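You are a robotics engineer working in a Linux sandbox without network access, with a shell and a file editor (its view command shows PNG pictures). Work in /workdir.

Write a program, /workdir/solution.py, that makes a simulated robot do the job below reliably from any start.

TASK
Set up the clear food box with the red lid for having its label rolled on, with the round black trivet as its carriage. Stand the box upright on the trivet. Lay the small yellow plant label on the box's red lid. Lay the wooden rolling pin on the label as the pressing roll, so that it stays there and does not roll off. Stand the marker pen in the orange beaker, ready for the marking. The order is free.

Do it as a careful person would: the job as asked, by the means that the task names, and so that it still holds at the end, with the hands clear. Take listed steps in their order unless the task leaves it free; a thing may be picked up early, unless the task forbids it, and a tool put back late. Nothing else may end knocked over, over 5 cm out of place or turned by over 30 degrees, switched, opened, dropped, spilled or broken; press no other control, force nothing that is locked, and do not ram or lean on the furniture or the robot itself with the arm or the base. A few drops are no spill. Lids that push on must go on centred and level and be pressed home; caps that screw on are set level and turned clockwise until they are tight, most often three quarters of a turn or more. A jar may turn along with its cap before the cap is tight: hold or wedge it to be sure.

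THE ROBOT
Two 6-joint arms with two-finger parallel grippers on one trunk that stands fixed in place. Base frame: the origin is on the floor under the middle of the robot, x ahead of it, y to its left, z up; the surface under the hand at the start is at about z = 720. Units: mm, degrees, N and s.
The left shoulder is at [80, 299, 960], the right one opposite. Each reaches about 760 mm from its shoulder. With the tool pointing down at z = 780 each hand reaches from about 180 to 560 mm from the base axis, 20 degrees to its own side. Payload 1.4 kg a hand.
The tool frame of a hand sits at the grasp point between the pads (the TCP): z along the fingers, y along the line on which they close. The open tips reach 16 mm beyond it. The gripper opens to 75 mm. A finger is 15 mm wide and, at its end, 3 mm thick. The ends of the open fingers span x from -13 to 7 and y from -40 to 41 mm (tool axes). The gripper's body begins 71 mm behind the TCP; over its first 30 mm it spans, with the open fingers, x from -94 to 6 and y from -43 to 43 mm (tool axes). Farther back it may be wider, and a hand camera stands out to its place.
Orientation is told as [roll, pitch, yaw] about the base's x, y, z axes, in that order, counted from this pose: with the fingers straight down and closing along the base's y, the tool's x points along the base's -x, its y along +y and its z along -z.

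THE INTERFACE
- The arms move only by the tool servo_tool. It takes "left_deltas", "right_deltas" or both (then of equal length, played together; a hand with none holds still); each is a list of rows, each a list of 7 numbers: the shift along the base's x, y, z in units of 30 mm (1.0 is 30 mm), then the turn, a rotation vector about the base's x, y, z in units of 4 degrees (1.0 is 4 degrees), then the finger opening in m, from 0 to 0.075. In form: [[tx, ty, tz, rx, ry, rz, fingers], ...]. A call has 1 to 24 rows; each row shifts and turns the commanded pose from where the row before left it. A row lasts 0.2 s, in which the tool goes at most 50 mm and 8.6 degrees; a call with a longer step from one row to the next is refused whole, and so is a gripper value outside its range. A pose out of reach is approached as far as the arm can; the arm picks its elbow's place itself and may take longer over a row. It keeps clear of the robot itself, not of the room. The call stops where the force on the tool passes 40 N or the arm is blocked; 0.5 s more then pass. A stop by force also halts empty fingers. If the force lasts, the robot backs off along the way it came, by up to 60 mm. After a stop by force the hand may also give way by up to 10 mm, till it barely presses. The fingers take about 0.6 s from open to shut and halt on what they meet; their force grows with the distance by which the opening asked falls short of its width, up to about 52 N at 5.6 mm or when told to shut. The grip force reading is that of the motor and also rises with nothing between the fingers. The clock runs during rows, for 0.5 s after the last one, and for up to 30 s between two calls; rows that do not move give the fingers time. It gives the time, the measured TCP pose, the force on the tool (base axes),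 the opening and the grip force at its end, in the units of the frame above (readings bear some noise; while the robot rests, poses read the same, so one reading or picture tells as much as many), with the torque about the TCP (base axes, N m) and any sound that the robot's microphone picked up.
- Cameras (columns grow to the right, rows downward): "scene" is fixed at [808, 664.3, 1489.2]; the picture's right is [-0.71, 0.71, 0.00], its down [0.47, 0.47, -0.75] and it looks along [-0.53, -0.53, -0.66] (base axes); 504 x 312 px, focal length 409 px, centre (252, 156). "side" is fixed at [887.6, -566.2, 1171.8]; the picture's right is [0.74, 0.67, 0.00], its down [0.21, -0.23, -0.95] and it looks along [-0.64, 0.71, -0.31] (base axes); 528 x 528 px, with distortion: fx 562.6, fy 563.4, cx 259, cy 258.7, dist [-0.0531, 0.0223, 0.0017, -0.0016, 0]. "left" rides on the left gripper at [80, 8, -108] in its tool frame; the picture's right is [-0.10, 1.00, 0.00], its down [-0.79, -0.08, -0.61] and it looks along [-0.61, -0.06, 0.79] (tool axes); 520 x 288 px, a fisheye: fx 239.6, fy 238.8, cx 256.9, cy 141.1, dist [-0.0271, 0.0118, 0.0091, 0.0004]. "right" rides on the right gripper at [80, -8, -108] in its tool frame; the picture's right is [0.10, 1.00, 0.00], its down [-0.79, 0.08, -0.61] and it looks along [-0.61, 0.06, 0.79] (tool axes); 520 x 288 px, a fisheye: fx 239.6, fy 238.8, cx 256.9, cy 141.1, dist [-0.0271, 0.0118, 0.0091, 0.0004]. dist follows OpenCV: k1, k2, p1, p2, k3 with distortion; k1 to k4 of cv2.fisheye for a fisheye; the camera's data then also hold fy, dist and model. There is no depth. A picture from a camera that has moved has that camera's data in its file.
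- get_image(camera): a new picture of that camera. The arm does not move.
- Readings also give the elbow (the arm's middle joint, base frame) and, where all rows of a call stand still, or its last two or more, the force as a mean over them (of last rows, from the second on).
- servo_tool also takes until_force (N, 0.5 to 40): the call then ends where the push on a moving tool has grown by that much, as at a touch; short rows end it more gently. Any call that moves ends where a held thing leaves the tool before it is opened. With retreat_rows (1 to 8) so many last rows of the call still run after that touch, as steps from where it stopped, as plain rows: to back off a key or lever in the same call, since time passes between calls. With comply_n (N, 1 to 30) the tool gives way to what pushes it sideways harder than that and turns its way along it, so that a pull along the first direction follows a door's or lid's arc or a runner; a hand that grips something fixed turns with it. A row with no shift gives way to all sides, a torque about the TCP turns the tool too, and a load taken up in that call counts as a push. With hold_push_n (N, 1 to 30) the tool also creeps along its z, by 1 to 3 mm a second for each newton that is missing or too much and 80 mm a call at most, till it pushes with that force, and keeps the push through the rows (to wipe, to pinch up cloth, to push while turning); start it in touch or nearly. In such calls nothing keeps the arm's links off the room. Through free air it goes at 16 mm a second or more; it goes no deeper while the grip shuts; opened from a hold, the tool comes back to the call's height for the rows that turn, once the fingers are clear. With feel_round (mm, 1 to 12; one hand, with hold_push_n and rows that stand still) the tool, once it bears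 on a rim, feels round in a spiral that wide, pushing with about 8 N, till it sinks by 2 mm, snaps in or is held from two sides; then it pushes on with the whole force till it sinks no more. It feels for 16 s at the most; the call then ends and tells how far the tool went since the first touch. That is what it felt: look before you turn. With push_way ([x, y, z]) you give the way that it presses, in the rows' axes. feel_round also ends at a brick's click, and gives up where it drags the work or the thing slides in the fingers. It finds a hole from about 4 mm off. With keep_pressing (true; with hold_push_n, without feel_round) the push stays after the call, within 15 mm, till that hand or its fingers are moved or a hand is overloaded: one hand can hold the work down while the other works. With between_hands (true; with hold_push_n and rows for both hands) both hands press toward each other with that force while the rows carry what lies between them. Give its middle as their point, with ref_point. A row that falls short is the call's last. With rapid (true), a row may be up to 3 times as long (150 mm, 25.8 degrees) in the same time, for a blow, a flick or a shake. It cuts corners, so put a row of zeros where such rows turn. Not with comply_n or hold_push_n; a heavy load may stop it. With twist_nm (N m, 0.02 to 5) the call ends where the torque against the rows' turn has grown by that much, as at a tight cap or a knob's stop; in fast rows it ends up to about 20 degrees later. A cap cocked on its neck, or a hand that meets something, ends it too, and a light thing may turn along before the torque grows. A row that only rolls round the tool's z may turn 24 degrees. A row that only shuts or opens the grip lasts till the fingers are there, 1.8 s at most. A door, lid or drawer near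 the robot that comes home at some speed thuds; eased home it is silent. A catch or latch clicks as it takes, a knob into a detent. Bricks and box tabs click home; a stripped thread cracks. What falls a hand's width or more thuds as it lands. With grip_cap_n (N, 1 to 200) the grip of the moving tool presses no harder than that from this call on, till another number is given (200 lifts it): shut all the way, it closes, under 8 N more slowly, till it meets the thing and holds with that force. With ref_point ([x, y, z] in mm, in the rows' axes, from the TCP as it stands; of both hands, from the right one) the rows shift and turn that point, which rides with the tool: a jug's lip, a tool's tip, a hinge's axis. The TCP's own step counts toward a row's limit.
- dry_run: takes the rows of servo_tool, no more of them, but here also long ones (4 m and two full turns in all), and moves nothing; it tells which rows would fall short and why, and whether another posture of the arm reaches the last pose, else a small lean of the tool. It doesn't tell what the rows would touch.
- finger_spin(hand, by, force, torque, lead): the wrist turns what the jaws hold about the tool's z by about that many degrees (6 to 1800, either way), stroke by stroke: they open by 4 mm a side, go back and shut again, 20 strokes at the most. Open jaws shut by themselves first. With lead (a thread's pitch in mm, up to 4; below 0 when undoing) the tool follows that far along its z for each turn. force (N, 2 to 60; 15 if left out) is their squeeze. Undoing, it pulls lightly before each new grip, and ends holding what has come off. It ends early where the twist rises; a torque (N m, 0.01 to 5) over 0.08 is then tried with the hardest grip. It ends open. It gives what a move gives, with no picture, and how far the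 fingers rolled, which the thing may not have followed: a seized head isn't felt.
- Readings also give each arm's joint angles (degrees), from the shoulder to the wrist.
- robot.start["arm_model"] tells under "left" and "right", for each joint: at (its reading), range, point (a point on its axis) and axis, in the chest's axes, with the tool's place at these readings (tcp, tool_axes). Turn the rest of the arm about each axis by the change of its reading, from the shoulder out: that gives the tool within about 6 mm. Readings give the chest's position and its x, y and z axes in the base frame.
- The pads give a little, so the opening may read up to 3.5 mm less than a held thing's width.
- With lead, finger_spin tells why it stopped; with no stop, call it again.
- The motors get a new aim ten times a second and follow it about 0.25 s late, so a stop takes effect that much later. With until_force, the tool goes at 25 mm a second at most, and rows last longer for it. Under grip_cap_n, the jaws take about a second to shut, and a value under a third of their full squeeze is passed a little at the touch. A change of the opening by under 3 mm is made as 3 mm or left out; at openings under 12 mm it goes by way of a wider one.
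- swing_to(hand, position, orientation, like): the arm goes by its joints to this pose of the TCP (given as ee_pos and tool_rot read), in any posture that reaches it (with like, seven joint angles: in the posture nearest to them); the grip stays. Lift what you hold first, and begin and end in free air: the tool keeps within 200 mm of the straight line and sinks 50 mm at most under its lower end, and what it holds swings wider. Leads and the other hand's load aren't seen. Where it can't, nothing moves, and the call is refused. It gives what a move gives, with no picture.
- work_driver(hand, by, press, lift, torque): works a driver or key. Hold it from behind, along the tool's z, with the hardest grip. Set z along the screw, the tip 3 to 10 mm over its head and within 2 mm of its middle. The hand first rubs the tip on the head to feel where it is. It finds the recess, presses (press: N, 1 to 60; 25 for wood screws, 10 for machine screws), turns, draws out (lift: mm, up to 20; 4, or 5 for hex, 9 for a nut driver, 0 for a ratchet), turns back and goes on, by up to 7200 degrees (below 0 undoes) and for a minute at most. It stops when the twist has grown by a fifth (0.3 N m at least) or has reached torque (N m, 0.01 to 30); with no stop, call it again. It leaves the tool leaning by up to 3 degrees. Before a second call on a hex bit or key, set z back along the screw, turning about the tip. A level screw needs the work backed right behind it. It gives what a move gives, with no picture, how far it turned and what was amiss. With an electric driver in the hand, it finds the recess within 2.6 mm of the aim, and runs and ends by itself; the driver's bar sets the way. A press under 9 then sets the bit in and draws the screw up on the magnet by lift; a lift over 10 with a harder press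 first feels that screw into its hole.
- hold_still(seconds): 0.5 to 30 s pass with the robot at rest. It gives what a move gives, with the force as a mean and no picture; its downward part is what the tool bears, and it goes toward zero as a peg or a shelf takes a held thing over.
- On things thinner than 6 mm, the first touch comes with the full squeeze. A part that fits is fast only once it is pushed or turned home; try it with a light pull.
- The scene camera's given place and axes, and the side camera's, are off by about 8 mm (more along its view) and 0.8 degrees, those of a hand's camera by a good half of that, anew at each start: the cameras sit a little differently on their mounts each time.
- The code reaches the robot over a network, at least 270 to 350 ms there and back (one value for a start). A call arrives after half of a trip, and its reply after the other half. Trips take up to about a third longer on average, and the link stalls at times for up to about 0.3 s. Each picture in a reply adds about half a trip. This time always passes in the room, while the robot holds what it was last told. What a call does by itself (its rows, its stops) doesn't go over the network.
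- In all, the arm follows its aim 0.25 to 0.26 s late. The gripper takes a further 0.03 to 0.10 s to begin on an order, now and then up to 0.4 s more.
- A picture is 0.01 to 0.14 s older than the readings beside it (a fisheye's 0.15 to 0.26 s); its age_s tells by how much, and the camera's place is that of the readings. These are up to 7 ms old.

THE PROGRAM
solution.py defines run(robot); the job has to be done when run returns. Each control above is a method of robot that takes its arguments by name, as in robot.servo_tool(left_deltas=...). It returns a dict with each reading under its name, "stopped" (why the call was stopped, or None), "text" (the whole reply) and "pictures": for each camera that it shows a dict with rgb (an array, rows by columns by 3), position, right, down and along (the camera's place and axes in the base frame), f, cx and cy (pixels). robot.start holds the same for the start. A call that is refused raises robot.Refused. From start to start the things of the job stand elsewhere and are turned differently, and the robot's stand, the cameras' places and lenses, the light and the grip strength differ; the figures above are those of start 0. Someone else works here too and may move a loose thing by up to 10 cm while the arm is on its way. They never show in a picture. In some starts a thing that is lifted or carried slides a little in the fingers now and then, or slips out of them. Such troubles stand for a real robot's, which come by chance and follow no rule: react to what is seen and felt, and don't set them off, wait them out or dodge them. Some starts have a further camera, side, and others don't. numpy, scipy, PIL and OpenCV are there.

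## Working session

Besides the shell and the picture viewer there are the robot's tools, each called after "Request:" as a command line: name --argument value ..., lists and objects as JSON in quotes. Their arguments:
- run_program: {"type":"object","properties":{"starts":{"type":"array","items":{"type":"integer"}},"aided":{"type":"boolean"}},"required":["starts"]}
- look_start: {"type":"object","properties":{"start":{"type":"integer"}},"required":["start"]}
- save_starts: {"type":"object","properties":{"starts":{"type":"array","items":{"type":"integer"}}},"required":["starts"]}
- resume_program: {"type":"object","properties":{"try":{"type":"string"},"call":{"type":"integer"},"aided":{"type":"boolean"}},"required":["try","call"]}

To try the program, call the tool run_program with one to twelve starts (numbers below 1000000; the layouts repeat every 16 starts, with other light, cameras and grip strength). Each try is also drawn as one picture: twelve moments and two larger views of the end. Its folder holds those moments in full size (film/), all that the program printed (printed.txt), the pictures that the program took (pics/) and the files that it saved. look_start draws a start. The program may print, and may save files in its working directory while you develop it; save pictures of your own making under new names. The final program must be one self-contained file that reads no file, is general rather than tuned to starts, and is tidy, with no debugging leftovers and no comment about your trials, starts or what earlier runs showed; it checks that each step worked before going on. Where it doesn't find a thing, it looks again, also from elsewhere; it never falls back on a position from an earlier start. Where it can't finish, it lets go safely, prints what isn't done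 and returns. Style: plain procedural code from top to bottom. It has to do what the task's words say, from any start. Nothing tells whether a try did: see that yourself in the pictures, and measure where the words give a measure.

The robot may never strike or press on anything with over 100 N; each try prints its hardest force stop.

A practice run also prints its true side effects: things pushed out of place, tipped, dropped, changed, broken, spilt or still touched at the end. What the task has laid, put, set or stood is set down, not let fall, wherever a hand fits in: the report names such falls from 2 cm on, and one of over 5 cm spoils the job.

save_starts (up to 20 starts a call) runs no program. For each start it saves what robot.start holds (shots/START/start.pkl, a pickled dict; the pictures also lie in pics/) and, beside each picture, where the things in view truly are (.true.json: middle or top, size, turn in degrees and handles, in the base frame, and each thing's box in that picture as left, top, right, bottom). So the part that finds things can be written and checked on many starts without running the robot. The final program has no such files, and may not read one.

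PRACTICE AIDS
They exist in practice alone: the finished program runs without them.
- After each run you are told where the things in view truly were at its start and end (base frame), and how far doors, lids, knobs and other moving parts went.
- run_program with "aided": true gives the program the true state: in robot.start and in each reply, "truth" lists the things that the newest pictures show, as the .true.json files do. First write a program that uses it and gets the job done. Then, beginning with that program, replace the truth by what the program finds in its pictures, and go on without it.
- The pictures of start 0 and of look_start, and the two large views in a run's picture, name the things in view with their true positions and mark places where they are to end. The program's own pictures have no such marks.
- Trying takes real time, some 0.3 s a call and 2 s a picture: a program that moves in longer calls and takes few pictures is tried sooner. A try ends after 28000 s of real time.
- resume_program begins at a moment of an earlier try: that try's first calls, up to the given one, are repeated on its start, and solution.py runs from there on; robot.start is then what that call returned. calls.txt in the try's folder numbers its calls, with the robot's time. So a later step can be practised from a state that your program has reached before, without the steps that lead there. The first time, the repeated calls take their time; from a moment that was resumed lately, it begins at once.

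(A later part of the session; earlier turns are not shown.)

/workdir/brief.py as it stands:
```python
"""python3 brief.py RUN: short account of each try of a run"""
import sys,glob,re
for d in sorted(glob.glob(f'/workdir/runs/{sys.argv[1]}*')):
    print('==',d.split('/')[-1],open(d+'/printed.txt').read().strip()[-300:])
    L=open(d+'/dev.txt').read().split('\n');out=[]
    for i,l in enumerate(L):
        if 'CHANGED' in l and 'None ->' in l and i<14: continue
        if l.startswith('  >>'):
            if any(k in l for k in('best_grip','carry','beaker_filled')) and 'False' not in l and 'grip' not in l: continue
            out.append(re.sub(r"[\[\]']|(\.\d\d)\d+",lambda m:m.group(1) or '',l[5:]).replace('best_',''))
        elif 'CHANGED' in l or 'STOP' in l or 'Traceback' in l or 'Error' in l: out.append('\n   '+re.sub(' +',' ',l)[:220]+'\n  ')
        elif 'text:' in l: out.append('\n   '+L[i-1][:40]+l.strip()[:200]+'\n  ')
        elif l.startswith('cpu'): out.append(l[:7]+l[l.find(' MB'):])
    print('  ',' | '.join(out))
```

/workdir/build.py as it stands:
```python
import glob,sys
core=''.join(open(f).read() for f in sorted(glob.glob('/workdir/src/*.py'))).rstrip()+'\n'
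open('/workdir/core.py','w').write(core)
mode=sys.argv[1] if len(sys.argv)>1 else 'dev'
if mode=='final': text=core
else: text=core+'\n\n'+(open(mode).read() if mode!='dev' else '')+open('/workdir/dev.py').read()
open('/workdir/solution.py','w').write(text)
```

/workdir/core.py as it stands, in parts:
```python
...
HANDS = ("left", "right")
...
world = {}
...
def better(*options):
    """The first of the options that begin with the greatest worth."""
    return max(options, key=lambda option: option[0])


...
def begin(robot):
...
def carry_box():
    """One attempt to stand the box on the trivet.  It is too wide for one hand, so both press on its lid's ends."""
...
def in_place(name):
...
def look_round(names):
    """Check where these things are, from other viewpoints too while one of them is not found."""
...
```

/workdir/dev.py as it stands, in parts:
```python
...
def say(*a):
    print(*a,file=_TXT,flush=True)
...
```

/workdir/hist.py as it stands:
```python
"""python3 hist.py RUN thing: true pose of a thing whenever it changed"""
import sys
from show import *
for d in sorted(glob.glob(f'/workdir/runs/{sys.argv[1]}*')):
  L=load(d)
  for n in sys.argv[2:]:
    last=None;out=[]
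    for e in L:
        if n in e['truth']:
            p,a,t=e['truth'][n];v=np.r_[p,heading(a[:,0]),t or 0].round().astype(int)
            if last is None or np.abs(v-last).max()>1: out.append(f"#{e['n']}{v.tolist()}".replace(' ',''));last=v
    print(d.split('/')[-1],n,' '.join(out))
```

```bash
cd /workdir && python3 brief.py 035 | cut -c1-900; python3 hist.py 035 pin | cut -c1-400
```

```text
== 035_start53 Done.
   grip pen 1s left | take left, pen 6s True | setting left, pen 0s 0.90 | put left, pen, beaker 8s True | grip label 0s left | take left, label 6s True | setting left, label 0s 0.94 | 
    check label 0s CHANGED [ 494.8 -117.6 822.7] -> [ 494.5 -115.7 822.7] [-2,-1,1]
   | put left, label, box 7s True | release label rel  -7. -36.  18. tilt 11 box 502. -80. 797. | grip pin 0s right | take right, pin 7s True | setting right, pin 0s 0.98 | put right, pin, box 5s True | release pin rel  -9. -32.  39. tilt 9 box 502. -80. 797. | cpu 92. MB 317
== 035_start56 Done.
   grip pen 2s left | 
    check pen 3s CHANGED [463.7 305.7 729.1] -> [465.4 209.7 729. ] [8,2,0]
   | take left, pen 5s False | grip pen 2s left | take left, pen 8s True | setting left, pen 0s 0.87 | put left, pen, beaker 14s True | grip label 0s left | take left, label 6s True | setting left, label 0s 0.98 | put left, label, box 6s True | release label rel   2. -37.  15. tilt 8 box 501.   6. 797. | grip pin 0s right | take right, pin 8s True | setting right, pin 0s 0.94 | put right, pin, box 6s True | release pin rel   1. -27.  38. tilt 18 box 501.   5. 797. | cpu 111 MB 312
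== 035_start68 Done.
   grip pen 1s left | take left, pen 6s True | setting left, pen 0s 0.88 | put left, pen, beaker 9s True | grip label 0s left | take left, label 6s True | setting left, label 0s 0.98 | put left, label, box 6s True | release label rel  -1. -36.  15. tilt 10 box 503. -27. 797. | grip pin 0s right | take right, pin 6s True | setting right, pin 0s 0.94 | put right, pin, box 6s True | release pin rel  -6. -31.  38. tilt 18 box 503. -27. 797. | cpu 90. MB 307
== 035_start69 Done.
   grip pen 0s left | 
    check pen 3s CHANGED [456.6 126.5 729.1] -> [513.5 78.9 729. ] [-1,0,0]
   | take left, pen 6s False | grip pen 1s left | take left, pen 6s True | setting left, pen 0s -0.89 | better_rest left 4s 434.1  80.1 729.  | put left, pen 6s True | grip pen 0s left | take left, pen 7s True | setting left, pen 0s 0.95 | put left, pen, beaker 8s True | grip label 0s left | take left, label 6s True | setting left, label 0s 0.94 | put left, label, box 7s True | release label rel  -6. -33.  16. tilt 10 box 501. -80. 797. | grip pin 0s right | take right, pin 6s True | setting right, pin 0s 0.98 | put right, pin, box 5s True | release pin rel  -3. -23.  38. tilt 10 box 499. -82. 797. | cpu 98. MB 307
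== 035_start70 Done.
   grip pen 1s left | 
   #35 t=59 glide<take<g<carry 7 l [368.4 212.3 778.3] F[-0.9 0.5 0. ] gap 0.0 g2 STOP stopped in row 6 (left hand): the held thing left the tool; the commanded pose is now the measured one 
   | take left, pen 7s False | 
    check pen 2s CHANGED None -> [394.6 253.1 729.2] [-2,0,0]
   | grip pen 1s left | take left, pen 6s True | setting left, pen 0s 0.47 | better_rest left 4s 393.7 253.  729.2 | put left, pen 5s True | grip pen 3s left | take left, pen 6s True | setting left, pen 0s 0.82 | put left, pen, beaker 8s True | grip label 0s left | take left, label 6s True | setting left, label 0s 0.99 | put left, label, box 6s True | release label rel   1. -37.  16. tilt 1 box 453.  30. 797. | grip pin 0s right | take right, pin 39s True | setting right, pin 0s 0.94 | put right, pin, box 5s True | release pin rel  -4. -29.  38. tilt 19 box 453.  30. 797. | cpu 155 MB 322
== 035_start71 Done.
   grip pen 0s left | take left, pen 6s True | setting left, pen 0s 0.83 | put left, pen, beaker 8s True | 
    check box 1s CHANGED [541. -58.7 821.7] -> [539.2 -53.4 823. ] [-6,8,0]
   | grip label 0s left | take left, label 6s True | setting left, label 0s 0.87 | put left, label, box 5s True | release label rel -12. -40.  19. tilt 9 box 541. -65. 797. | grip pin 0s right | take right, pin 7s True | setting right, pin 0s 0.98 | put right, pin, box 4s True | release pin rel -11. -28.  38. tilt 10 box 541. -66. 798. | cpu 87. MB 305
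== 035_start72 Done.
   grip pen 2s left | take left, pen 5s True | setting left, pen 0s 0.86 | put left, pen, beaker 9s True | grip label 0s left | take left, label 6s True | setting left, label 0s 0.98 | 
    check label 0s CHANGED [515. -47.1 840.3] -> [515.4 -47.9 838.8] [11,-13,-1]
   | put left, label, box 5s True | release label rel   1. -36.  16. tilt 10 box 504.   7. 797. | grip pin 0s right | take right, pin 56s True | setting right, pin 0s 0.97 | put right, pin, box 4s True | release pin rel   0. -29.  37. tilt 9 box 504.   7. 798. | cpu 143 MB 305
== 035_start73 Done.
   grip pen 2s left | take left, pen 6s True | setting left, pen 0s 0.85 | put left, pen, beaker 8s True | grip label 0s left | take left, label 7s True | setting left, label 0s 0.99 | put left, label, box 7s True | release label rel   1. -38.  19. tilt 0 box 459.  50. 797. | grip pin 0s right | take right, pin 6s True | setting right, pin 0s 0.94 | put right, pin, box 4s True | release pin rel   2. -28.  38. tilt 19 box 459.  50. 797. | cpu 92. MB 312
035_start53 pin #8[350,-70,748,-90,0] #265[348,-70,788,-90,1] #272[498,-102,859,-87,10] #279[497,-107,843,-87,9] #301[497,-112,835,-87,1]
035_start56 pin #8[350,14,748,-90,0] #277[351,15,788,-90,0] #284[504,-7,864,-86,17] #291[506,-17,850,-87,17] #314[501,-21,835,-87,18]
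035_start68 pin #8[350,-17,748,-90,0] #259[352,-15,787,-90,0] #266[500,-48,864,-88,20] #273[499,-51,844,-89,19] #295[497,-58,835,-88,18]
035_start69 pin #8[350,-70,748,-90,0] #361[351,-71,786,-90,1] #368[495,-101,863,-89,10] #375[494,-103,847,-90,10] #399[492,-104,834,-90,18]
035_start70 pin #8[291,47,748,-87,0] #372[293,49,788,-87,0] #379[449,7,866,-89,19] #386[449,6,854,-89,18] #410[450,1,835,-89,18]
035_start71 pin #8[378,22,748,-97,0] #264[375,22,783,-97,1] #272[530,-91,866,-89,10] #279[532,-93,849,-88,10] #301[525,-93,835,-89,18]
035_start72 pin #8[350,14,748,-90,0] #262[354,15,786,-90,2] #269[513,-5,865,-86,10] #276[508,-14,851,-87,9] #299[509,-22,835,-87,1]
035_start73 pin #8[294,59,748,89,0] #256[295,59,783,89,1] #263[457,26,865,93,20] #270[457,18,841,92,19] #292[461,22,835,92,18]
```

View /workdir/runs/035_start71/film.png

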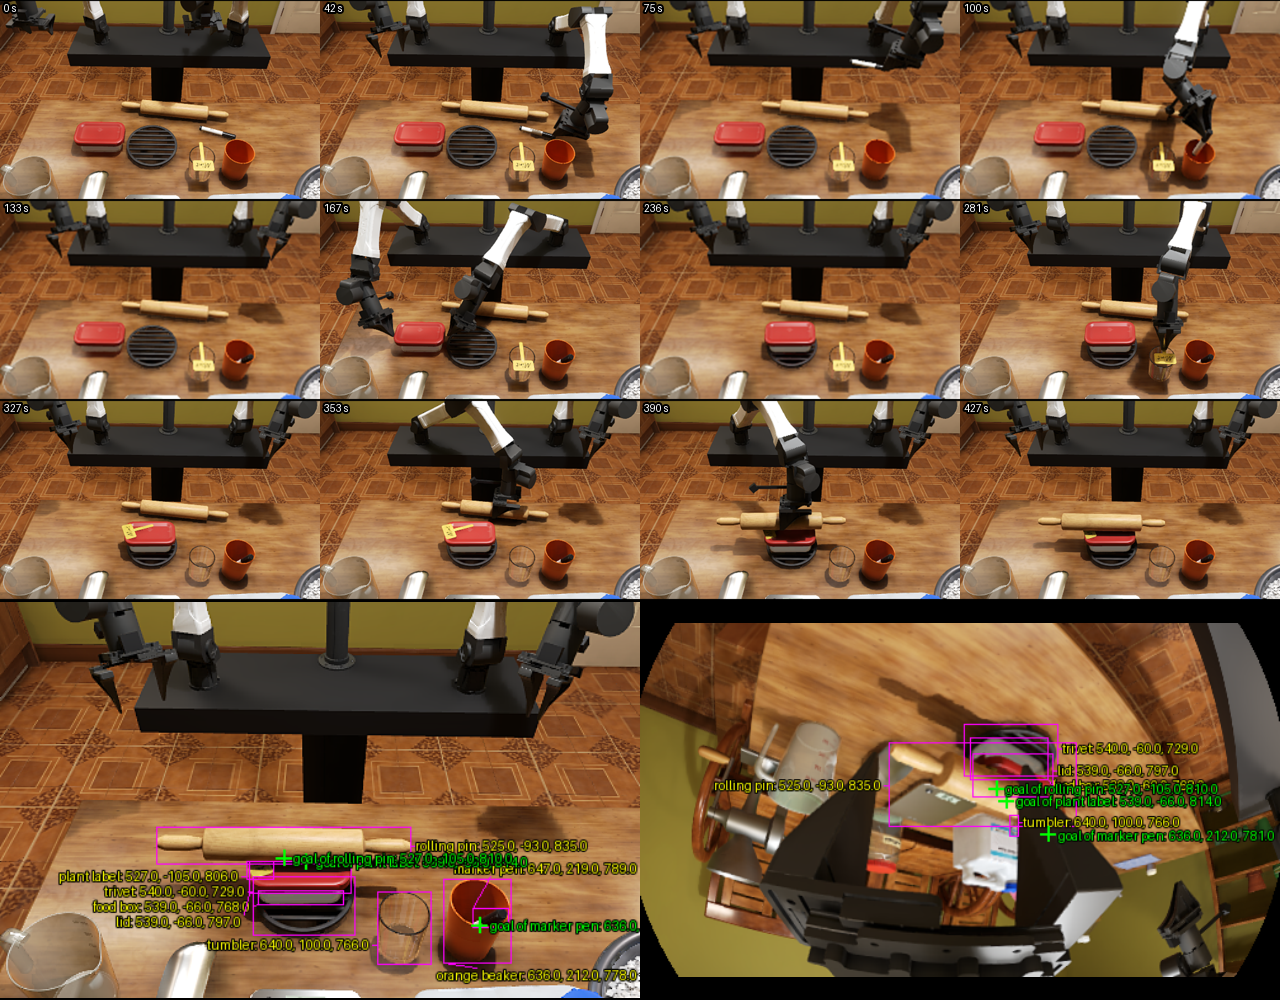

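```bash
cd /workdir && for s in 70 72; do grep -n "" runs/035_start$s/dev.txt | sed -n '/best_grip \[.pin/,$p' | grep -v "t=" | cut -c1-200; echo; done; for d in runs/03[45]*; do echo $d $(grep -o "pin\*\?:[0-9.]*" $d/dev.txt | tail -12 | cut -d: -f2 | tr '\n' ' '); done
```

```text
166:  >> best_grip ['pin'] 0s right
169:#345 look 1s box:0.77[-4,-3,1] trivet:0.84[-3,-2,-1] beaker:0.90[-3,0,-1] label:0.96[-3,-4,0] pin:0.60[-4,-3,0]
171:#352 look 1s box:0.75[-4,-3,1] trivet:0.78[-2,-2,-1] beaker:0.90[-3,0,-1] label:0.94[-3,-4,0] pin:0.58[-3,-2,0]
172:     check pin 15s same [-3,-2,0]
174:#359 look 2s box:0.70[-4,-3,1] trivet:0.74[-2,-2,-1] beaker:0.89[-3,0,-1] label:0.91[-3,-3,0] pin:0.57[-3,-2,0]
175:     check pin 16s same [-3,-2,0]
183:#372 look 2s box:0.78[-4,-3,1] trivet:0.83[-3,-2,-1] beaker:0.91[-3,0,-1] label:0.95[-2,-3,0] pin*:0.49[-4,-4,-1]
184:  >> take ['right', 'pin'] 39s True
185:  >> best_setting ['right', 'pin'] 0s 0.94
187:#379 look 2s box:0.79[-3,-3,1] trivet:0.83[-3,-2,-1] beaker:0.90[-3,0,-1] label:0.65[-2,-3,0] pin*:0.28[2,-4,-4]
189:#386 look 2s box:0.85[-3,-3,1] trivet:0.82[-3,-2,-1] beaker:0.89[-3,0,-1] label:0.60[-2,-3,0] pin*:0.31[1,-4,-3]
202:  >> put ['right', 'pin', 'box'] 5s True
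203:  >> release pin rel [ -4. -29.  38.] tilt 19 box [453.  30. 797.]
207:  >> carry ['pin'] 44s None
210:#410 look 1s box:0.85[-3,-3,1] trivet:0.79[-3,-2,-1] beaker:0.90[-3,0,-1] label:0.53[-2,-3,0] pin:0.52[-3,-2,0]
211:     check pin 20s same [-3,-2,0]
212:cpu 155.472451129 MB 322

112:  >> best_grip ['pin'] 0s right
114:#235 look 2s box:0.81[10,-13,1] trivet:0.84[10,-14,0] beaker:0.69[17,-18,-1] label:0.90[9,-15,0] pin:0.60[10,-12,0]
115:     check pin 16s same [10,-12,0]
117:#242 look 2s box:0.87[9,-14,1] trivet:0.80[10,-14,0] beaker:0.66[17,-18,-1] label:0.93[9,-16,0] pin:0.54[10,-12,0]
118:     check pin 17s same [10,-12,0]
120:#249 look 2s box:0.86[9,-14,1] trivet:0.79[10,-14,0] beaker:0.73[17,-18,-1] label:0.91[8,-16,0] pin:0.55[10,-12,0]
121:     check pin 17s same [10,-12,0]
129:#262 look 2s box:0.91[8,-14,1] trivet:0.80[10,-15,0] beaker:0.70[17,-18,-1] label:0.92[8,-16,0] pin*:0.49[7,-14,3]
130:  >> take ['right', 'pin'] 56s True
131:  >> best_setting ['right', 'pin'] 0s 0.9767139975701361
133:#269 look 2s box:0.77[9,-14,1] trivet:0.84[10,-15,0] beaker:0.75[17,-18,-1] label:0.67[8,-16,0] pin*:0.46[8,-18,0]
135:#276 look 2s box:0.82[8,-14,1] trivet:0.82[10,-15,0] beaker:0.76[17,-19,-1] label:0.63[8,-16,0] pin*:0.54[8,-17,0]
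147:  >> put ['right', 'pin', 'box'] 4s True
148:  >> release pin rel [  0. -29.  37.] tilt 9 box [504.   7. 798.]
152:  >> carry ['pin'] 61s None
155:#299 look 2s box:0.90[8,-14,1] trivet:0.83[9,-15,0] beaker:0.75[16,-19,-1] label:0.45[8,-16,0] pin:0.56[7,-14,0]
156:     check pin 20s same [7,-14,0]
157:cpu 143.743047253 MB 305

runs/034_start53 0.68 0.66 0.64 0.80 0.66 0.66 0.67 0.59 0.46 0.44 0.46 0.56
runs/034_start55 0.77 0.76 0.78 0.83 0.67 0.62 0.65 0.51 0.45 0.46 0.45 0.52
runs/034_start56 0.69 0.72 0.71 0.73 0.71 0.71 0.72 0.84 0.73 0.68 0.68 0.54
runs/034_start59 0.74 0.72 0.69 0.82 0.66 0.66 0.68 0.50 0.41 0.43 0.47 0.53
runs/034_start61 0.79 0.84 0.82 0.84 0.86 0.78 0.74 0.58 0.51 0.54 0.61 0.60
runs/034_start62 0.71 0.72 0.72 0.80 0.70 0.67 0.71 0.60 0.42 0.41 0.55 0.59
runs/034_start63 0.78 0.74 0.75 0.82 0.80 0.71 0.65 0.58 0.50 0.54 0.56 0.52
runs/034_start65 0.72 0.67 0.70 0.22 0.70 0.69 0.71 0.50 0.37 0.49 0.44 0.62
runs/035_start53 0.79 0.65 0.65 0.63 0.81 0.68 0.66 0.68 0.55 0.42 0.48 0.54
runs/035_start56 0.74 0.69 0.71 0.73 0.83 0.74 0.69 0.68 0.56 0.50 0.52 0.53
runs/035_start68 0.74 0.68 0.68 0.68 0.82 0.69 0.65 0.68 0.53 0.39 0.44 0.52
runs/035_start69 0.79 0.75 0.73 0.73 0.85 0.74 0.66 0.67 0.64 0.53 0.56 0.62
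runs/035_start70 0.67 0.63 0.63 0.61 0.78 0.60 0.58 0.57 0.49 0.28 0.31 0.52
runs/035_start71 0.78 0.78 0.77 0.77 0.82 0.65 0.68 0.66 0.51 0.42 0.57 0.59
runs/035_start72 0.72 0.64 0.63 0.63 0.78 0.60 0.54 0.55 0.49 0.46 0.54 0.56
runs/035_start73 0.73 0.68 0.69 0.67 0.83 0.66 0.69 0.71 0.55 0.48 0.49 0.57
```

```bash
cd /workdir && cat > x_push.py <<'E'
# experiment: the left hand first shoves the box outward; then the program has to cope
_pg=pushing_grip;_n=[0]
def pushing_grip(choices):
    _n[0]+=1
    w={h:round(better(*choices[h])[0],2) for h in HANDS}
    if _n[0]<=4 and w['left']>0.02 and not _n[1:]:
        say('  >> forced push',w);return {'left':better(*choices['left'])[1]}
    _n.append(0);r=_pg(choices);say('  >> natural',w,r and list(r));return r
def run(robot):
    begin(robot);world['pen']='in the beaker'
    for k in range(9):
        look_round(["trivet", "box", "beaker", "pin", "label", "pen"] if k==0 else ['trivet','box'])
        if in_place('box'): break
        carry_box()
    print('box',in_place('box'))
E
python3 build.py x_push.py
```

```text
(no output)
```

Request:
run_program --starts '[5,7,13,3]' --aided true

```text
start 5: the program ran to its end; ended at 320 s after 216 calls; force stops 0; side effects: none; picture: runs/036_start5/film.png
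truly, at the start (base frame, mm): food box middle [490.0, -260.0, 750.0], turned -90.0 degrees; trivet middle [500.0, -80.0, 729.0], turned -90.0 degrees; plant label middle [600.0, 80.0, 813.0], turned -90.0 degrees; lid middle [490.0, -260.0, 779.0], turned -90.0 degrees; rolling pin middle [350.0, -70.0, 748.0], turned -90.0 degrees; marker pen middle [453.0, 126.0, 729.0], turned -123.0 degrees; orange beaker middle [575.0, 210.0, 778.0], turned -23.0 degrees; tumbler middle [600.0, 80.0, 766.0], turned -90.0 degrees
truly, at the end (base frame, mm): food box middle [502.0, -80.0, 768.0], turned -91.0 degrees; trivet middle [500.0, -80.0, 729.0], turned -90.0 degrees; plant label middle [600.0, 80.0, 813.0], turned -90.0 degrees; lid middle [502.0, -80.0, 797.0], turned -91.0 degrees; rolling pin middle [350.0, -70.0, 748.0], turned -90.0 degrees; marker pen middle [453.0, 126.0, 729.0], turned -123.0 degrees; orange beaker middle [575.0, 210.0, 778.0], turned -23.0 degrees; measuring jug middle [700.0, -420.0, 792.0], turned -110.0 degrees; tumbler middle [600.0, 80.0, 766.0], turned -90.0 degrees
truly, parts that move: kitchen scale tare button slides from 0 (shut) to 2 (open) mm: -0 at the start, -0 to -0 on the way, -0 at the end
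box True

start 7: the program ran to its end; ended at 261 s after 185 calls; force stops 0; side effects: none; picture: runs/036_start7/film.png
truly, at the start (base frame, mm): food box middle [530.0, -240.0, 750.0], turned -90.0 degrees; trivet middle [540.0, -60.0, 729.0], turned -90.0 degrees; plant label middle [640.0, 100.0, 813.0], turned -90.0 degrees; lid middle [530.0, -240.0, 779.0], turned -90.0 degrees; rolling pin middle [378.0, 22.0, 748.0], turned -97.0 degrees; marker pen middle [476.0, 182.0, 729.0], turned 71.0 degrees; orange beaker middle [635.0, 212.0, 778.0], turned 114.0 degrees
truly, at the end (base frame, mm): food box middle [540.0, -62.0, 768.0], turned -92.0 degrees; trivet middle [540.0, -60.0, 729.0], turned -90.0 degrees; plant label middle [640.0, 100.0, 813.0], turned -90.0 degrees; lid middle [540.0, -62.0, 797.0], turned -92.0 degrees; rolling pin middle [378.0, 22.0, 748.0], turned -97.0 degrees; marker pen middle [476.0, 182.0, 729.0], turned 71.0 degrees; orange beaker middle [635.0, 212.0, 778.0], turned 114.0 degrees; tumbler middle [640.0, 100.0, 766.0], turned -90.0 degrees
truly, parts that move: kitchen scale tare button slides from 0 (shut) to 2 (open) mm: -0 at the start, -0 to -0 on the way, -0 at the end
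box True

start 13: the program ran to its end; ended at 335 s after 222 calls; force stops 0; side effects: none; picture: runs/036_start13/film.png
truly, at the start (base frame, mm): food box middle [540.0, -186.0, 750.0], turned -90.0 degrees; trivet middle [550.0, -6.0, 729.0], turned -90.0 degrees; plant label middle [650.0, 154.0, 813.0], turned -90.0 degrees; lid middle [540.0, -186.0, 779.0], turned -90.0 degrees; rolling pin middle [381.0, 75.0, 748.0], turned 92.0 degrees; marker pen middle [521.0, 251.0, 729.0], turned -149.0 degrees; orange beaker middle [673.0, 272.0, 778.0], turned 53.0 degrees; tumbler middle [650.0, 154.0, 766.0], turned -90.0 degrees
truly, at the end (base frame, mm): food box middle [554.0, -5.0, 768.0], turned -89.0 degrees; trivet middle [550.0, -6.0, 729.0], turned -90.0 degrees; plant label middle [650.0, 154.0, 813.0], turned -90.0 degrees; lid middle [554.0, -5.0, 797.0], turned -89.0 degrees; rolling pin middle [381.0, 75.0, 748.0], turned 92.0 degrees; marker pen middle [521.0, 251.0, 729.0], turned -149.0 degrees; orange beaker middle [673.0, 272.0, 778.0], turned 53.0 degrees; tumbler middle [650.0, 154.0, 766.0], turned -90.0 degrees
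truly, parts that move: kitchen scale tare button slides from 0 (shut) to 2 (open) mm: -0 at the start, -0 to -0 on the way, -0 at the end
box True

start 3: the program ran to its end; ended at 318 s after 225 calls; force stops 0; side effects: none; picture: runs/036_start3/film.png
truly, at the start (base frame, mm): food box middle [440.0, -252.0, 750.0], turned -90.0 degrees; trivet middle [450.0, -72.0, 729.0], turned -90.0 degrees; plant label middle [550.0, 88.0, 813.0], turned -90.0 degrees; lid middle [440.0, -252.0, 779.0], turned -90.0 degrees; rolling pin middle [286.0, -141.0, 748.0], turned -94.0 degrees; marker pen middle [356.0, 202.0, 729.0], turned -6.0 degrees; orange beaker middle [466.0, 344.0, 778.0], turned 93.0 degrees; tumbler middle [550.0, 88.0, 766.0], turned -90.0 degrees
truly, at the end (base frame, mm): food box middle [451.0, -72.0, 768.0], turned -94.0 degrees; trivet middle [450.0, -72.0, 729.0], turned -90.0 degrees; plant label middle [550.0, 88.0, 813.0], turned -90.0 degrees; lid middle [451.0, -72.0, 797.0], turned -94.0 degrees; rolling pin middle [286.0, -141.0, 748.0], turned -94.0 degrees; marker pen middle [356.0, 202.0, 729.0], turned -6.0 degrees; orange beaker middle [466.0, 344.0, 778.0], turned 93.0 degrees; measuring jug middle [650.0, -412.0, 792.0], turned -110.0 degrees; tumbler middle [550.0, 88.0, 766.0], turned -90.0 degrees; hand scoop middle [665.0, -247.0, 741.0], turned -4.0 degrees; blue canister cap middle [759.0, 263.0, 907.0], turned -87.0 degrees
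truly, parts that move: kitchen scale tare button slides from 0 (shut) to 2 (open) mm: -0 at the start, -0 to -0 on the way, -0 at the end
box True
```

```bash
cd /workdir && python3 brief.py 036 | cut -c1-900; python3 hist.py 036 box | cut -c1-600
```

```text
== 036_start13 box True
   forced push {left: 0.8, right: 0.8} | forced push {left: 0.8, right: 0.8} | forced push {left: np.float64(0.42), right: 0.8} | forced push {left: np.float64(0.41), right: 0.8} | natural {left: np.float64(0.41), right: 0.8} None | cpu 47. MB 295
== 036_start3 box True
   forced push {left: 0.8, right: 0.8} | forced push {left: 0.8, right: 0.8} | forced push {left: 0.8, right: 0.8} | forced push {left: np.float64(0.56), right: 0.8} | natural {left: np.float64(0.56), right: 0.8} None | cpu 45. MB 298
== 036_start5 box True
   forced push {left: 0.8, right: 0.8} | forced push {left: 0.8, right: 0.8} | forced push {left: np.float64(0.34), right: 0.8} | forced push {left: np.float64(0.34), right: 0.8} | natural {left: np.float64(0.33), right: 0.8} None | cpu 47. MB 298
== 036_start7 box True
   forced push {left: 0.8, right: 0.8} | forced push {left: np.float64(0.71), right: 0.8} | natural {left: -9, right: 0.8} right | natural {left: np.float64(0.65), right: 0.8} None | cpu 42. MB 302
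036_start13 box #8[540,-186,779,-90,0] #44[541,-217,779,-91,0] #78[541,-251,779,-91,0] #188[540,-250,791,-90,3] #195[542,-251,819,-91,2] #203[554,-8,824,-92,4] #210[552,-8,811,-93,5] #222[554,-5,797,-89,0]
036_start3 box #8[440,-252,779,-90,0] #43[439,-285,779,-92,0] #79[439,-317,779,-93,0] #115[438,-348,779,-95,0] #184[438,-346,780,-95,0] #191[436,-343,789,-94,6] #198[439,-348,821,-95,2] #206[451,-74,823,-98,5] #213[450,-74,810,-97,4] #225[451,-72,797,-94,0]
036_start5 box #8[490,-260,779,-90,0] #41[490,-290,779,-91,0] #75[490,-324,779,-92,0] #182[488,-322,794,-91,4] #189[490,-324,821,-90,1] #197[502,-81,822,-92,2] #204[500,-81,809,-94,4] #216[502,-80,797,-91,0]
036_start7 box #8[530,-240,779,-90,0] #43[530,-273,779,-90,0] #77[532,-305,779,-91,0] #111[533,-268,779,-92,0] #152[531,-265,790,-90,5] #159[534,-267,818,-92,1] #166[541,-57,820,-97,3] #173[541,-62,811,-95,4] #185[540,-62,797,-92,0]
```

```bash
cd /workdir && python3 build.py dev && rm -rf runs/00* runs/01[0-9]_*/pics && df -h /workdir | tail -1
```

```text
/dev/vda        252G   19G   64G  23% /
```

Request:
run_program --starts '[74,75,76,77,78,79,80,81]' --aided true

```text
start 74: the program ran to its end; ended at 272 s after 190 calls; force stops 0; side effects: none; picture: runs/037_start74/film.png
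truly, at the start (base frame, mm): food box middle [540.0, -169.0, 750.0], turned -90.0 degrees; trivet middle [541.0, 28.0, 729.0], turned -89.0 degrees; plant label middle [650.0, 171.0, 813.0], turned -90.0 degrees; lid middle [540.0, -169.0, 779.0], turned -90.0 degrees; rolling pin middle [381.0, -15.0, 748.0], turned -93.0 degrees; marker pen middle [495.0, 215.0, 729.0], turned -70.0 degrees; orange beaker middle [628.0, 312.0, 778.0], turned 64.0 degrees; tumbler middle [650.0, 171.0, 766.0], turned -90.0 degrees
truly, at the end (base frame, mm): food box middle [616.0, -1.0, 768.0], turned -89.0 degrees; trivet middle [619.0, 7.0, 729.0], turned -88.0 degrees; plant label middle [650.0, 171.0, 813.0], turned -90.0 degrees; lid middle [616.0, -1.0, 797.0], turned -89.0 degrees; rolling pin middle [381.0, -15.0, 748.0], turned -93.0 degrees; marker pen middle [638.0, 304.0, 789.0], turned -25.0 degrees; orange beaker middle [629.0, 311.0, 778.0], turned 64.0 degrees; tumbler middle [650.0, 171.0, 766.0], turned -90.0 degrees
truly, parts that move: kitchen scale tare button slides from 0 (shut) to 2 (open) mm: -0 at the start, -0 to -0 on the way, -0 at the end
Not done: the label does not lie on the lid; the rolling pin does not lie on the label

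start 75: the program ran to its end; ended at 498 s after 373 calls; force stops 0; side effects: none; picture: runs/037_start75/film.png
truly, at the start (base frame, mm): food box middle [473.0, -290.0, 750.0], turned -90.0 degrees; trivet middle [483.0, -110.0, 729.0], turned -90.0 degrees; plant label middle [583.0, 50.0, 813.0], turned -90.0 degrees; lid middle [473.0, -290.0, 779.0], turned -90.0 degrees; rolling pin middle [333.0, -100.0, 748.0], turned -90.0 degrees; marker pen middle [407.0, 88.0, 729.0], turned -111.0 degrees; orange beaker middle [438.0, 268.0, 778.0], turned -154.0 degrees; tumbler middle [583.0, 50.0, 766.0], turned -90.0 degrees
truly, at the end (base frame, mm): food box middle [487.0, -111.0, 768.0], turned -90.0 degrees; trivet middle [483.0, -110.0, 729.0], turned -90.0 degrees; plant label middle [474.0, -148.0, 806.0], turned -160.0 degrees; lid middle [487.0, -111.0, 797.0], turned -90.0 degrees; rolling pin middle [467.0, -142.0, 835.0], turned -89.0 degrees; marker pen middle [450.0, 255.0, 790.0], turned 129.0 degrees; orange beaker middle [438.0, 268.0, 778.0], turned -154.0 degrees; measuring jug middle [683.0, -450.0, 792.0], turned -110.0 degrees; tumbler middle [583.0, 50.0, 766.0], turned -90.0 degrees
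truly, parts that move: kitchen scale tare button slides from 0 (shut) to 2 (open) mm: -0 at the start, -0 to -0 on the way, -0 at the end
Done.

start 76: the program ran to its end; ended at 485 s after 362 calls; force stops 0; side effects: none; picture: runs/037_start76/film.png
truly, at the start (base frame, mm): food box middle [440.0, -138.0, 750.0], turned -90.0 degrees; trivet middle [450.0, 42.0, 729.0], turned -90.0 degrees; plant label middle [550.0, 202.0, 813.0], turned -90.0 degrees; lid middle [440.0, -138.0, 779.0], turned -90.0 degrees; rolling pin middle [300.0, 52.0, 748.0], turned -90.0 degrees; marker pen middle [423.0, 258.0, 729.0], turned -13.0 degrees; orange beaker middle [450.0, 366.0, 778.0], turned -131.0 degrees; measuring jug middle [650.0, -299.0, 792.0], turned -110.0 degrees; hand scoop middle [665.0, -133.0, 741.0], turned -4.0 degrees; tumbler middle [550.0, 202.0, 766.0], turned -90.0 degrees; kitchen scale tare button middle [664.0, -3.0, 739.0], slid to -0.0 (shut 0.0, open 2.0)
truly, at the end (base frame, mm): food box middle [454.0, 41.0, 768.0], turned -89.0 degrees; trivet middle [450.0, 42.0, 729.0], turned -90.0 degrees; plant label middle [451.0, 5.0, 806.0], turned -177.0 degrees; lid middle [454.0, 41.0, 797.0], turned -89.0 degrees; rolling pin middle [449.0, 13.0, 835.0], turned -90.0 degrees; marker pen middle [455.0, 372.0, 788.0], turned 67.0 degrees; orange beaker middle [450.0, 367.0, 778.0], turned -131.0 degrees; tumbler middle [550.0, 202.0, 766.0], turned -90.0 degrees; measuring jug middle [650.0, -299.0, 792.0], turned -110.0 degrees; blue canister cap middle [759.0, 377.0, 907.0], turned -87.0 degrees
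truly, parts that move: kitchen scale tare button slides from 0 (shut) to 2 (open) mm: -0 at the start, -0 to -0 on the way, -0 at the end
Done.

start 77: the program ran to its end; ended at 537 s after 372 calls; force stops 0; side effects: none; picture: runs/037_start77/film.png
truly, at the start (base frame, mm): food box middle [540.0, -186.0, 750.0], turned -90.0 degrees; trivet middle [550.0, -6.0, 729.0], turned -90.0 degrees; plant label middle [650.0, 154.0, 813.0], turned -90.0 degrees; lid middle [540.0, -186.0, 779.0], turned -90.0 degrees; rolling pin middle [381.0, 75.0, 748.0], turned 92.0 degrees; marker pen middle [521.0, 251.0, 729.0], turned -149.0 degrees; orange beaker middle [673.0, 272.0, 778.0], turned 53.0 degrees
truly, at the end (base frame, mm): food box middle [556.0, -6.0, 768.0], turned -88.0 degrees; trivet middle [550.0, -6.0, 729.0], turned -90.0 degrees; plant label middle [546.0, -44.0, 806.0], turned -158.0 degrees; lid middle [556.0, -6.0, 797.0], turned -88.0 degrees; rolling pin middle [545.0, -38.0, 835.0], turned 91.0 degrees; marker pen middle [683.0, 268.0, 789.0], turned -5.0 degrees; orange beaker middle [673.0, 272.0, 778.0], turned 53.0 degrees; tumbler middle [650.0, 154.0, 766.0], turned -90.0 degrees
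truly, parts that move: kitchen scale tare button slides from 0 (shut) to 2 (open) mm: -0 at the start, -0 to -0 on the way, -0 at the end
Done.

start 78: the program ran to its end; ended at 386 s after 296 calls; force stops 0; side effects: none; picture: runs/037_start78/film.png
truly, at the start (base frame, mm): food box middle [440.0, -148.0, 750.0], turned -90.0 degrees; trivet middle [450.0, 32.0, 729.0], turned -90.0 degrees; plant label middle [550.0, 192.0, 813.0], turned -90.0 degrees; lid middle [440.0, -148.0, 779.0], turned -90.0 degrees; rolling pin middle [317.0, -49.0, 748.0], turned -90.0 degrees; marker pen middle [312.0, 235.0, 729.0], turned 146.0 degrees; orange beaker middle [447.0, 361.0, 778.0], turned 111.0 degrees; tumbler middle [550.0, 192.0, 766.0], turned -90.0 degrees; measuring jug middle [650.0, -308.0, 792.0], turned -110.0 degrees
truly, at the end (base frame, mm): food box middle [453.0, 32.0, 768.0], turned -88.0 degrees; trivet middle [450.0, 32.0, 729.0], turned -90.0 degrees; plant label middle [453.0, -5.0, 806.0], turned -179.0 degrees; lid middle [453.0, 32.0, 797.0], turned -88.0 degrees; rolling pin middle [455.0, 6.0, 835.0], turned -89.0 degrees; marker pen middle [458.0, 371.0, 790.0], turned -149.0 degrees; orange beaker middle [447.0, 361.0, 778.0], turned 111.0 degrees; tumbler middle [550.0, 192.0, 766.0], turned -90.0 degrees; measuring jug middle [650.0, -308.0, 792.0], turned -110.0 degrees; blue canister cap middle [759.0, 368.0, 907.0], turned -87.0 degrees
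truly, parts that move: kitchen scale tare button slides from 0 (shut) to 2 (open) mm: -0 at the start, -0 to -0 on the way, -0 at the end
Done.

start 79: the program ran to its end; ended at 443 s after 297 calls; force stops 0; side effects: none; picture: runs/037_start79/film.png
truly, at the start (base frame, mm): food box middle [540.0, -177.0, 750.0], turned -90.0 degrees; trivet middle [550.0, 3.0, 729.0], turned -90.0 degrees; plant label middle [650.0, 163.0, 813.0], turned -90.0 degrees; lid middle [540.0, -177.0, 779.0], turned -90.0 degrees; rolling pin middle [385.0, 48.0, 748.0], turned -94.0 degrees; marker pen middle [519.0, 210.0, 729.0], turned 64.0 degrees; orange beaker middle [676.0, 283.0, 778.0], turned 83.0 degrees; measuring jug middle [750.0, -337.0, 792.0], turned -110.0 degrees; hand scoop middle [765.0, -172.0, 741.0], turned -4.0 degrees
truly, at the end (base frame, mm): food box middle [553.0, 5.0, 768.0], turned -89.0 degrees; trivet middle [550.0, 3.0, 729.0], turned -90.0 degrees; plant label middle [547.0, -32.0, 806.0], turned -167.0 degrees; lid middle [553.0, 5.0, 797.0], turned -89.0 degrees; rolling pin middle [555.0, -20.0, 835.0], turned -90.0 degrees; marker pen middle [689.0, 290.0, 790.0], turned -163.0 degrees; orange beaker middle [676.0, 283.0, 778.0], turned 83.0 degrees; tumbler middle [650.0, 163.0, 766.0], turned -90.0 degrees
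truly, parts that move: kitchen scale tare button slides from 0 (shut) to 2 (open) mm: -0 at the start, -0 to -0 on the way, -0 at the end
Done.

start 80: the program ran to its end; ended at 413 s after 297 calls; force stops 0; side effects: none; picture: runs/037_start80/film.png
truly, at the start (base frame, mm): food box middle [440.0, -119.0, 750.0], turned -90.0 degrees; trivet middle [450.0, 61.0, 729.0], turned -90.0 degrees; plant label middle [550.0, 221.0, 813.0], turned -90.0 degrees; lid middle [440.0, -119.0, 779.0], turned -90.0 degrees; rolling pin middle [282.0, 130.0, 748.0], turned 93.0 degrees; marker pen middle [425.0, 305.0, 729.0], turned 90.0 degrees; orange beaker middle [422.0, 479.0, 778.0], turned -23.0 degrees; measuring jug middle [650.0, -279.0, 792.0], turned -110.0 degrees; hand scoop middle [665.0, -114.0, 741.0], turned -4.0 degrees; tumbler middle [550.0, 221.0, 766.0], turned -90.0 degrees
truly, at the end (base frame, mm): food box middle [453.0, 62.0, 768.0], turned -89.0 degrees; trivet middle [450.0, 61.0, 729.0], turned -90.0 degrees; plant label middle [452.0, 27.0, 806.0], turned -178.0 degrees; lid middle [453.0, 62.0, 797.0], turned -89.0 degrees; rolling pin middle [456.0, 36.0, 835.0], turned 91.0 degrees; marker pen middle [430.0, 493.0, 790.0], turned -131.0 degrees; orange beaker middle [422.0, 479.0, 778.0], turned -23.0 degrees; tumbler middle [550.0, 221.0, 766.0], turned -90.0 degrees; measuring jug middle [650.0, -279.0, 792.0], turned -110.0 degrees; blue canister cap middle [759.0, 397.0, 907.0], turned -87.0 degrees
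truly, parts that move: kitchen scale tare button slides from 0 (shut) to 2 (open) mm: -0 at the start, -0 to -0 on the way, -0 at the end
Done.

start 81: the program ran to its end; ended at 479 s after 326 calls; force stops 0; side effects: none; picture: runs/037_start81/film.png
truly, at the start (base frame, mm): food box middle [490.0, -222.0, 750.0], turned -90.0 degrees; trivet middle [545.0, -37.0, 729.0], turned 1.0 degrees; plant label middle [600.0, 118.0, 813.0], turned -90.0 degrees; lid middle [490.0, -222.0, 779.0], turned -90.0 degrees; rolling pin middle [387.0, -118.0, 748.0], turned 88.0 degrees; marker pen middle [361.0, 196.0, 729.0], turned 59.0 degrees; orange beaker middle [527.0, 321.0, 778.0], turned -53.0 degrees; tumbler middle [600.0, 118.0, 766.0], turned -90.0 degrees
truly, at the end (base frame, mm): food box middle [548.0, -36.0, 768.0], turned -74.0 degrees; trivet middle [545.0, -37.0, 729.0], turned 1.0 degrees; plant label middle [546.0, -73.0, 806.0], turned -144.0 degrees; lid middle [548.0, -36.0, 797.0], turned -74.0 degrees; rolling pin middle [551.0, -66.0, 835.0], turned 105.0 degrees; marker pen middle [534.0, 334.0, 790.0], turned -124.0 degrees; orange beaker middle [527.0, 321.0, 778.0], turned -53.0 degrees; measuring jug middle [700.0, -382.0, 792.0], turned -110.0 degrees; tumbler middle [600.0, 118.0, 766.0], turned -90.0 degrees
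truly, parts that move: kitchen scale tare button slides from 0 (shut) to 2 (open) mm: -0 at the start, -0 to -0 on the way, -0 at the end
Done.
```

```bash
cd /workdir && python3 brief.py 037 | cut -c1-1300; tail -50 runs/037_start74/dev.txt | cut -c1-200
```

```text
== 037_start74 Not done: the label does not lie on the lid; the rolling pin does not lie on the label
   grip pen 0s left | take left, pen 7s True | setting left, pen 0s 0.95 | put left, pen, beaker 8s True | 
    check trivet 1s CHANGED [548.3 30.7 727.6] -> [626.5 9.3 728.7] [7,2,0]
   | grip label 0s None | grip label 0s None | grip label 0s None | grip label 0s None | grip label 0s None | grip label 0s None | grip label 0s None | grip label 0s None | cpu 61. MB 308
== 037_start75 Done.
   grip pen 0s right | take right, pen 7s True | setting right, pen 0s -2.03 | better_rest right 5s 433.6  60.9 729.2 | put right, pen 5s True | grip pen 1s left | take left, pen 7s True | setting left, pen 0s 0.79 | put left, pen, beaker 9s True | grip label 0s left | take left, label 5s True | setting left, label 0s 0.90 | put left, label, box 5s True | release label rel -11. -37.  14. tilt 10 box  487. -112.  798. | grip pin 0s right | take right, pin 6s True | setting right, pin 0s 0.98 | put right, pin, box 5s True | release pin rel -15. -31.  37. tilt 10 box  487. -112.  798. | cpu 107 MB 308
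== 037_start76 Done.
   grip pen 1s left | take left, pen 7s True | setting left, pen 0s -0.88 | better_rest left 5s 405.3 225.6 729.2 | put left, pen 7s True | grip pen 1s left | take left, pen 7s True | setting left, pen 0s 0.68 | put left, pen, beaker 9s True | grip label 0s left | take left, label 19s True | setting left, label 0s 0.99 | put left, label, box 7s True | release label rel   0. -37.  14. tilt 1 box 454.  41. 797. | grip pin 0s right | take right, pin 7s True | setting right, pin 0s 0.89 | put right, pin, box 5s True | release pin rel  -5. -28.  38. tilt 19 box 454.  41. 797. | cpu 127 MB 316
== 037_start77 Done.
   grip pen 0s left | take left, pen 6s True | setting left, pen 0s -2.28 | better_rest left 3s 530.9 248.3 729.  | 
    check pen 0s CHANGED [529.2 248.5 737.3] -> [528.5 248.7 736.1] [10,-2,-1]
   | put left, pen 8s True | grip pen 0s left | take left, pen 6s True | setting left, pen 0s 0.86 | put left, pen, beaker 9s True | grip label 0s left | take left, label 6s True | setting left, label 0s 0.90 | 
    check label 0s CHANGED [548.2 -52.1 827.1] -> [548.5 -51.3 822.7] [6,-5,-2]
   | put left, label, box 6s True | release label rel -10. -38.  23. tilt 10 box 556.  -6. 797. | grip pin 0s right | take right, pin 6s True | setting right, pin 0s 1.0 | put right, pin, box 5s True | release pin rel -13. -32.  38. tilt 1 box 556.  -6. 797. | cpu 111 MB 309
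== 037_start78 Done.
   grip pen 2s left | take left, pen 6s True | setting left, pen 0s 0.83 | put left, pen, beaker 8s True | grip label 0s left | take left, label 6s True | setting left, label 0s 0.99 | put left, label, box 7s True | release label rel   0. -37.  17. tilt 0 box 452.  32. 797. | grip pin 0s left | take left, pin 6s True | setting left, pin 0s 0.94 | put left, pin, box 5s True | release pin rel   1. -27.  38. tilt 20 box 453.  32. 797. | cpu 92. MB 316
== 037_start79 Done.
   grip pen 1s left | take left, pen 7s True | setting left, pen 0s 0.83 | put left, pen, beaker 8s True | grip label 0s left | take left, label 18s True | setting left, label 0s 0.93 | put left, label, box 7s True | release label rel  -5. -37.  19. tilt 10 box 554.   5. 797. | grip pin 0s right | take right, pin 22s True | setting right, pin 0s 0.98 | put right, pin, box 4s True | release pin rel   3. -26.  37. tilt 13 box 553.   5. 798. | cpu 123 MB 306
== 037_start80 Done.
   grip pen 1s left | take left, pen 6s True | setting left, pen 0s 0.87 | put left, pen, beaker 8s True | grip label 0s left | take left, label 6s True | setting left, label 0s 0.99 | put left, label, box 7s True | release label rel  -2. -36.  13. tilt 2 box 453.  63. 797. | grip pin 0s left | take left, pin 7s True | setting left, pin 0s 0.94 | put left, pin, box 5s True | release pin rel   2. -26.  38. tilt 21 box 453.  62. 797. | cpu 90. MB 303
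== 037_start81 Done.
   grip pen 3s left | 
    check pen 3s CHANGED [367.7 195.9 729.1] -> [417.4 266. 729.2] [7,1,0]
   | take left, pen 7s False | grip pen 2s left | take left, pen 6s True | setting left, pen 0s 0.91 | put left, pen, beaker 8s True | grip label 0s left | take left, label 6s True | setting left, label 0s 0.72 | put left, label, box 5s True | release label rel  -2. -39.  15. tilt 10 box 549. -34. 797. | grip pin 0s right | take right, pin 36s True | setting right, pin 0s 0.94 | put right, pin, box 4s True | release pin rel   3. -30.  38. tilt 20 box 548. -36. 797. | cpu 125 MB 307
#101 t=162 glide<carry_box<g  9 l [534.7 -66.9 788. ] F[-4.9  4.3  1.5] gap 0.0 g0 | r [ 538.5 -268.4  780.5] F[-3.6  0.3 -0.5] gap 0.0 g42  
#107 look 2s box:0.85[6,2,1] trivet:0.14[-71,24,-1] beaker:0.85[8,4,0] label:0.78[7,3,0] pin:0.63[6,4,0]
#108 t=168 glide<settle<carry_box<g  3 l [536.1 -70.7 785. ] F[-5.6  4.   0.9] gap 0.0 g0 | r [ 537.2 -266.9  778.7] F[-3.5  0.5  1. ] gap 0.0 g42  
#109 t=169 glide<settle<carry_box<g  2 l [535.9 -69.7 784.6] F[ 2.5 -1.8 -0.6] gap 0.0 g0 | r [ 538.  -264.9  779.1] F[ 1.2 -0.9  1.1] gap 0.0 g41  
#110 t=171 glide<settle<carry_box<g  2 l [532.3 -70.5 781.6] F[ 2.9 -1.4 -0.8] gap 0.0 g0 | r [ 538.1 -266.7  778.7] F[ 3.2 -0.5 -1.1] gap 0.0 g42  
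#111 t=173 glide<carry_box<g  5 l [532.7 -75.5 782.2] F[-5.6  4.7 -0.1] gap 0.0 g0 | r [ 535.8 -258.5  775.8] F[ 4.  -1.7 -1.8] gap 0.0 g41  
#112 t=175 exert<carry_box<g  8 l [532.6 -78.4 783.4] F[1.4 2.7 1.7] gap 0.0 g0 | r [ 535.7 -256.9  776. ] F[-1.8 -4.3 -0.8] gap 0.0 g42  
#118 look 2s box:0.87[6,2,1] trivet:0.14[-71,24,-1] beaker:0.86[8,4,0] label:0.77[7,3,0] pin:0.66[6,4,0]
#119 t=183 glide<bring<move_box<carry_box  6 l [533.1 -78.1 792.4] F[ 2.1  3.  -3.1] gap 0.0 g0 | r [ 533.3 -256.6  789.3] F[ 0.4 -4.  -2.6] gap 0.0 g41  
#125 look 2s box*:0.87[6,2,0] trivet:0.11[-71,24,-1] beaker:0.86[8,4,0] label:0.88[7,3,0] pin:0.65[6,4,0]
     check trivet 1s CHANGED [548.3  30.7 727.6] -> [626.5   9.3 728.7] [7,2,0]
#126 t=192 glide<bring<move_box<carry_box  7 l [535.5 -77.4 824.3] F[ 0.5  4.2 -3. ] gap 0.0 g0 | r [ 535.  -255.9  813.8] F[ 2.7 -4.4 -2.5] gap 0.0 g41  
#132 look 2s box*:0.87[6,2,-1] trivet:0.83[8,2,-1] beaker:0.83[9,4,0] label:0.94[7,3,0] pin:0.72[6,4,0]
#133 t=202 glide<bring<move_box<carry_box  21 l [616.5  86.1 839.2] F[-6.6  5.6  0.2] gap 0.0 g0 | r [603.5 -89.  810.5] F[-4.7 -6.1  0.1] gap 0.0 g42  
#139 look 2s box*:0.85[7,3,-1] trivet:0.77[8,2,-1] beaker:0.75[9,5,0] label:0.83[8,4,0] pin:0.69[6,4,0]
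#140 t=211 glide<bring<move_box<carry_box  11 l [608.2  90.4 807.6] F[-0.1  3.9  1. ] gap 0.0 g0 | r [607.  -86.5 802.5] F[-2.6 -5.1  1.4] gap 0.0 g41  
#146 look 2s box*:0.39[11,-1,12] trivet:0.74[8,3,-1] beaker:0.77[9,5,0] label:0.89[8,4,0] pin:0.74[6,4,0]
#147 t=219 glide<bring<move_box<carry_box  5 l [606.8  90.9 799.3] F[-1.9  5.1  1.6] gap 0.0 g0 | r [615.  -85.1 801.1] F[-1.  -3.1  1.6] gap 0.0 g41  
#148 t=221 exert<carry_box<g  8 l [607.4  92.2 796.4] F[-9.9  3.8  1.8] gap 0.0 g0 | r [612.8 -88.4 794.5] F[2.4 0.7 1.1] gap 0.0 g41  
#149 t=223 glide<carry_box<g  5 l [604.9 101.1 791.5] F[ 6.3 -1.8 -0.9] gap 0.0 g0 | r [610.3 -99.8 789.7] F[ 6.2  2.6 -1.8] gap 0.0 g42  
#150 t=226 glide<carry_box<g  11 l [575.6 122.7 839. ] F[ 5.7 -1.1 -1.9] gap 0.0 g0 | r [ 577.6 -119.3  834.4] F[ 4.4  2.5 -1.8] gap 0.0 g42  
  >> carry_box [] 17s None
#151 t=232 travel<park<look_round  24 l [334.5 330.9 990.2] F[ 2.9 -0.5  1.8] gap 0.0 g0  
#152 t=238 travel<park<look_round  24 r [ 336.8 -337.1  991.7] F[ 1.9 -0.2  1.3] gap 0.0 g41  
#158 look 2s box:0.96[8,2,0] trivet:0.90[9,2,-1] beaker:0.83[9,5,0] label:0.94[9,3,0] pin:0.83[7,4,0]
  >> best_grip ['label'] 0s None
  >> carry ['label'] 0s None
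#162 look 1s box:0.96[8,2,0] trivet:0.89[9,2,-1] beaker:0.82[9,4,0] label:0.95[9,3,0] pin:0.83[7,4,0]
  >> best_grip ['label'] 0s None
  >> carry ['label'] 0s None
#166 look 1s box:0.95[8,2,0] trivet:0.90[9,2,-1] beaker:0.81[9,4,0] label:0.95[9,3,0] pin:0.82[7,4,0]
  >> best_grip ['label'] 0s None
  >> carry ['label'] 0s None
#170 look 1s box:0.95[8,2,0] trivet:0.89[9,2,-1] beaker:0.83[9,4,0] label:0.96[9,3,0] pin:0.81[7,4,0]
  >> best_grip ['label'] 0s None
  >> carry ['label'] 0s None
#174 look 1s box:0.96[8,2,0] trivet:0.89[9,2,-1] beaker:0.82[9,4,0] label:0.95[9,3,0] pin:0.81[7,4,0]
  >> best_grip ['label'] 0s None
  >> carry ['label'] 0s None
#178 look 1s box:0.96[8,2,0] trivet:0.91[9,2,-1] beaker:0.83[9,4,0] label:0.96[9,3,0] pin:0.80[7,4,0]
  >> best_grip ['label'] 0s None
  >> carry ['label'] 0s None
#182 look 1s box:0.95[8,2,0] trivet:0.90[9,2,-1] beaker:0.84[9,4,0] label:0.96[9,3,0] pin:0.82[7,4,0]
  >> best_grip ['label'] 0s None
  >> carry ['label'] 0s None
#186 look 1s box:0.96[8,2,0] trivet:0.91[9,2,-1] beaker:0.83[9,4,0] label:0.96[9,3,0] pin:0.82[7,4,0]
  >> best_grip ['label'] 0s None
  >> carry ['label'] 0s None
#190 look 1s box:0.95[8,2,0] trivet:0.90[9,2,-1] beaker:0.83[9,4,0] label:0.95[9,3,0] pin:0.83[7,4,0]
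cpu 61.90025547 MB 308
```

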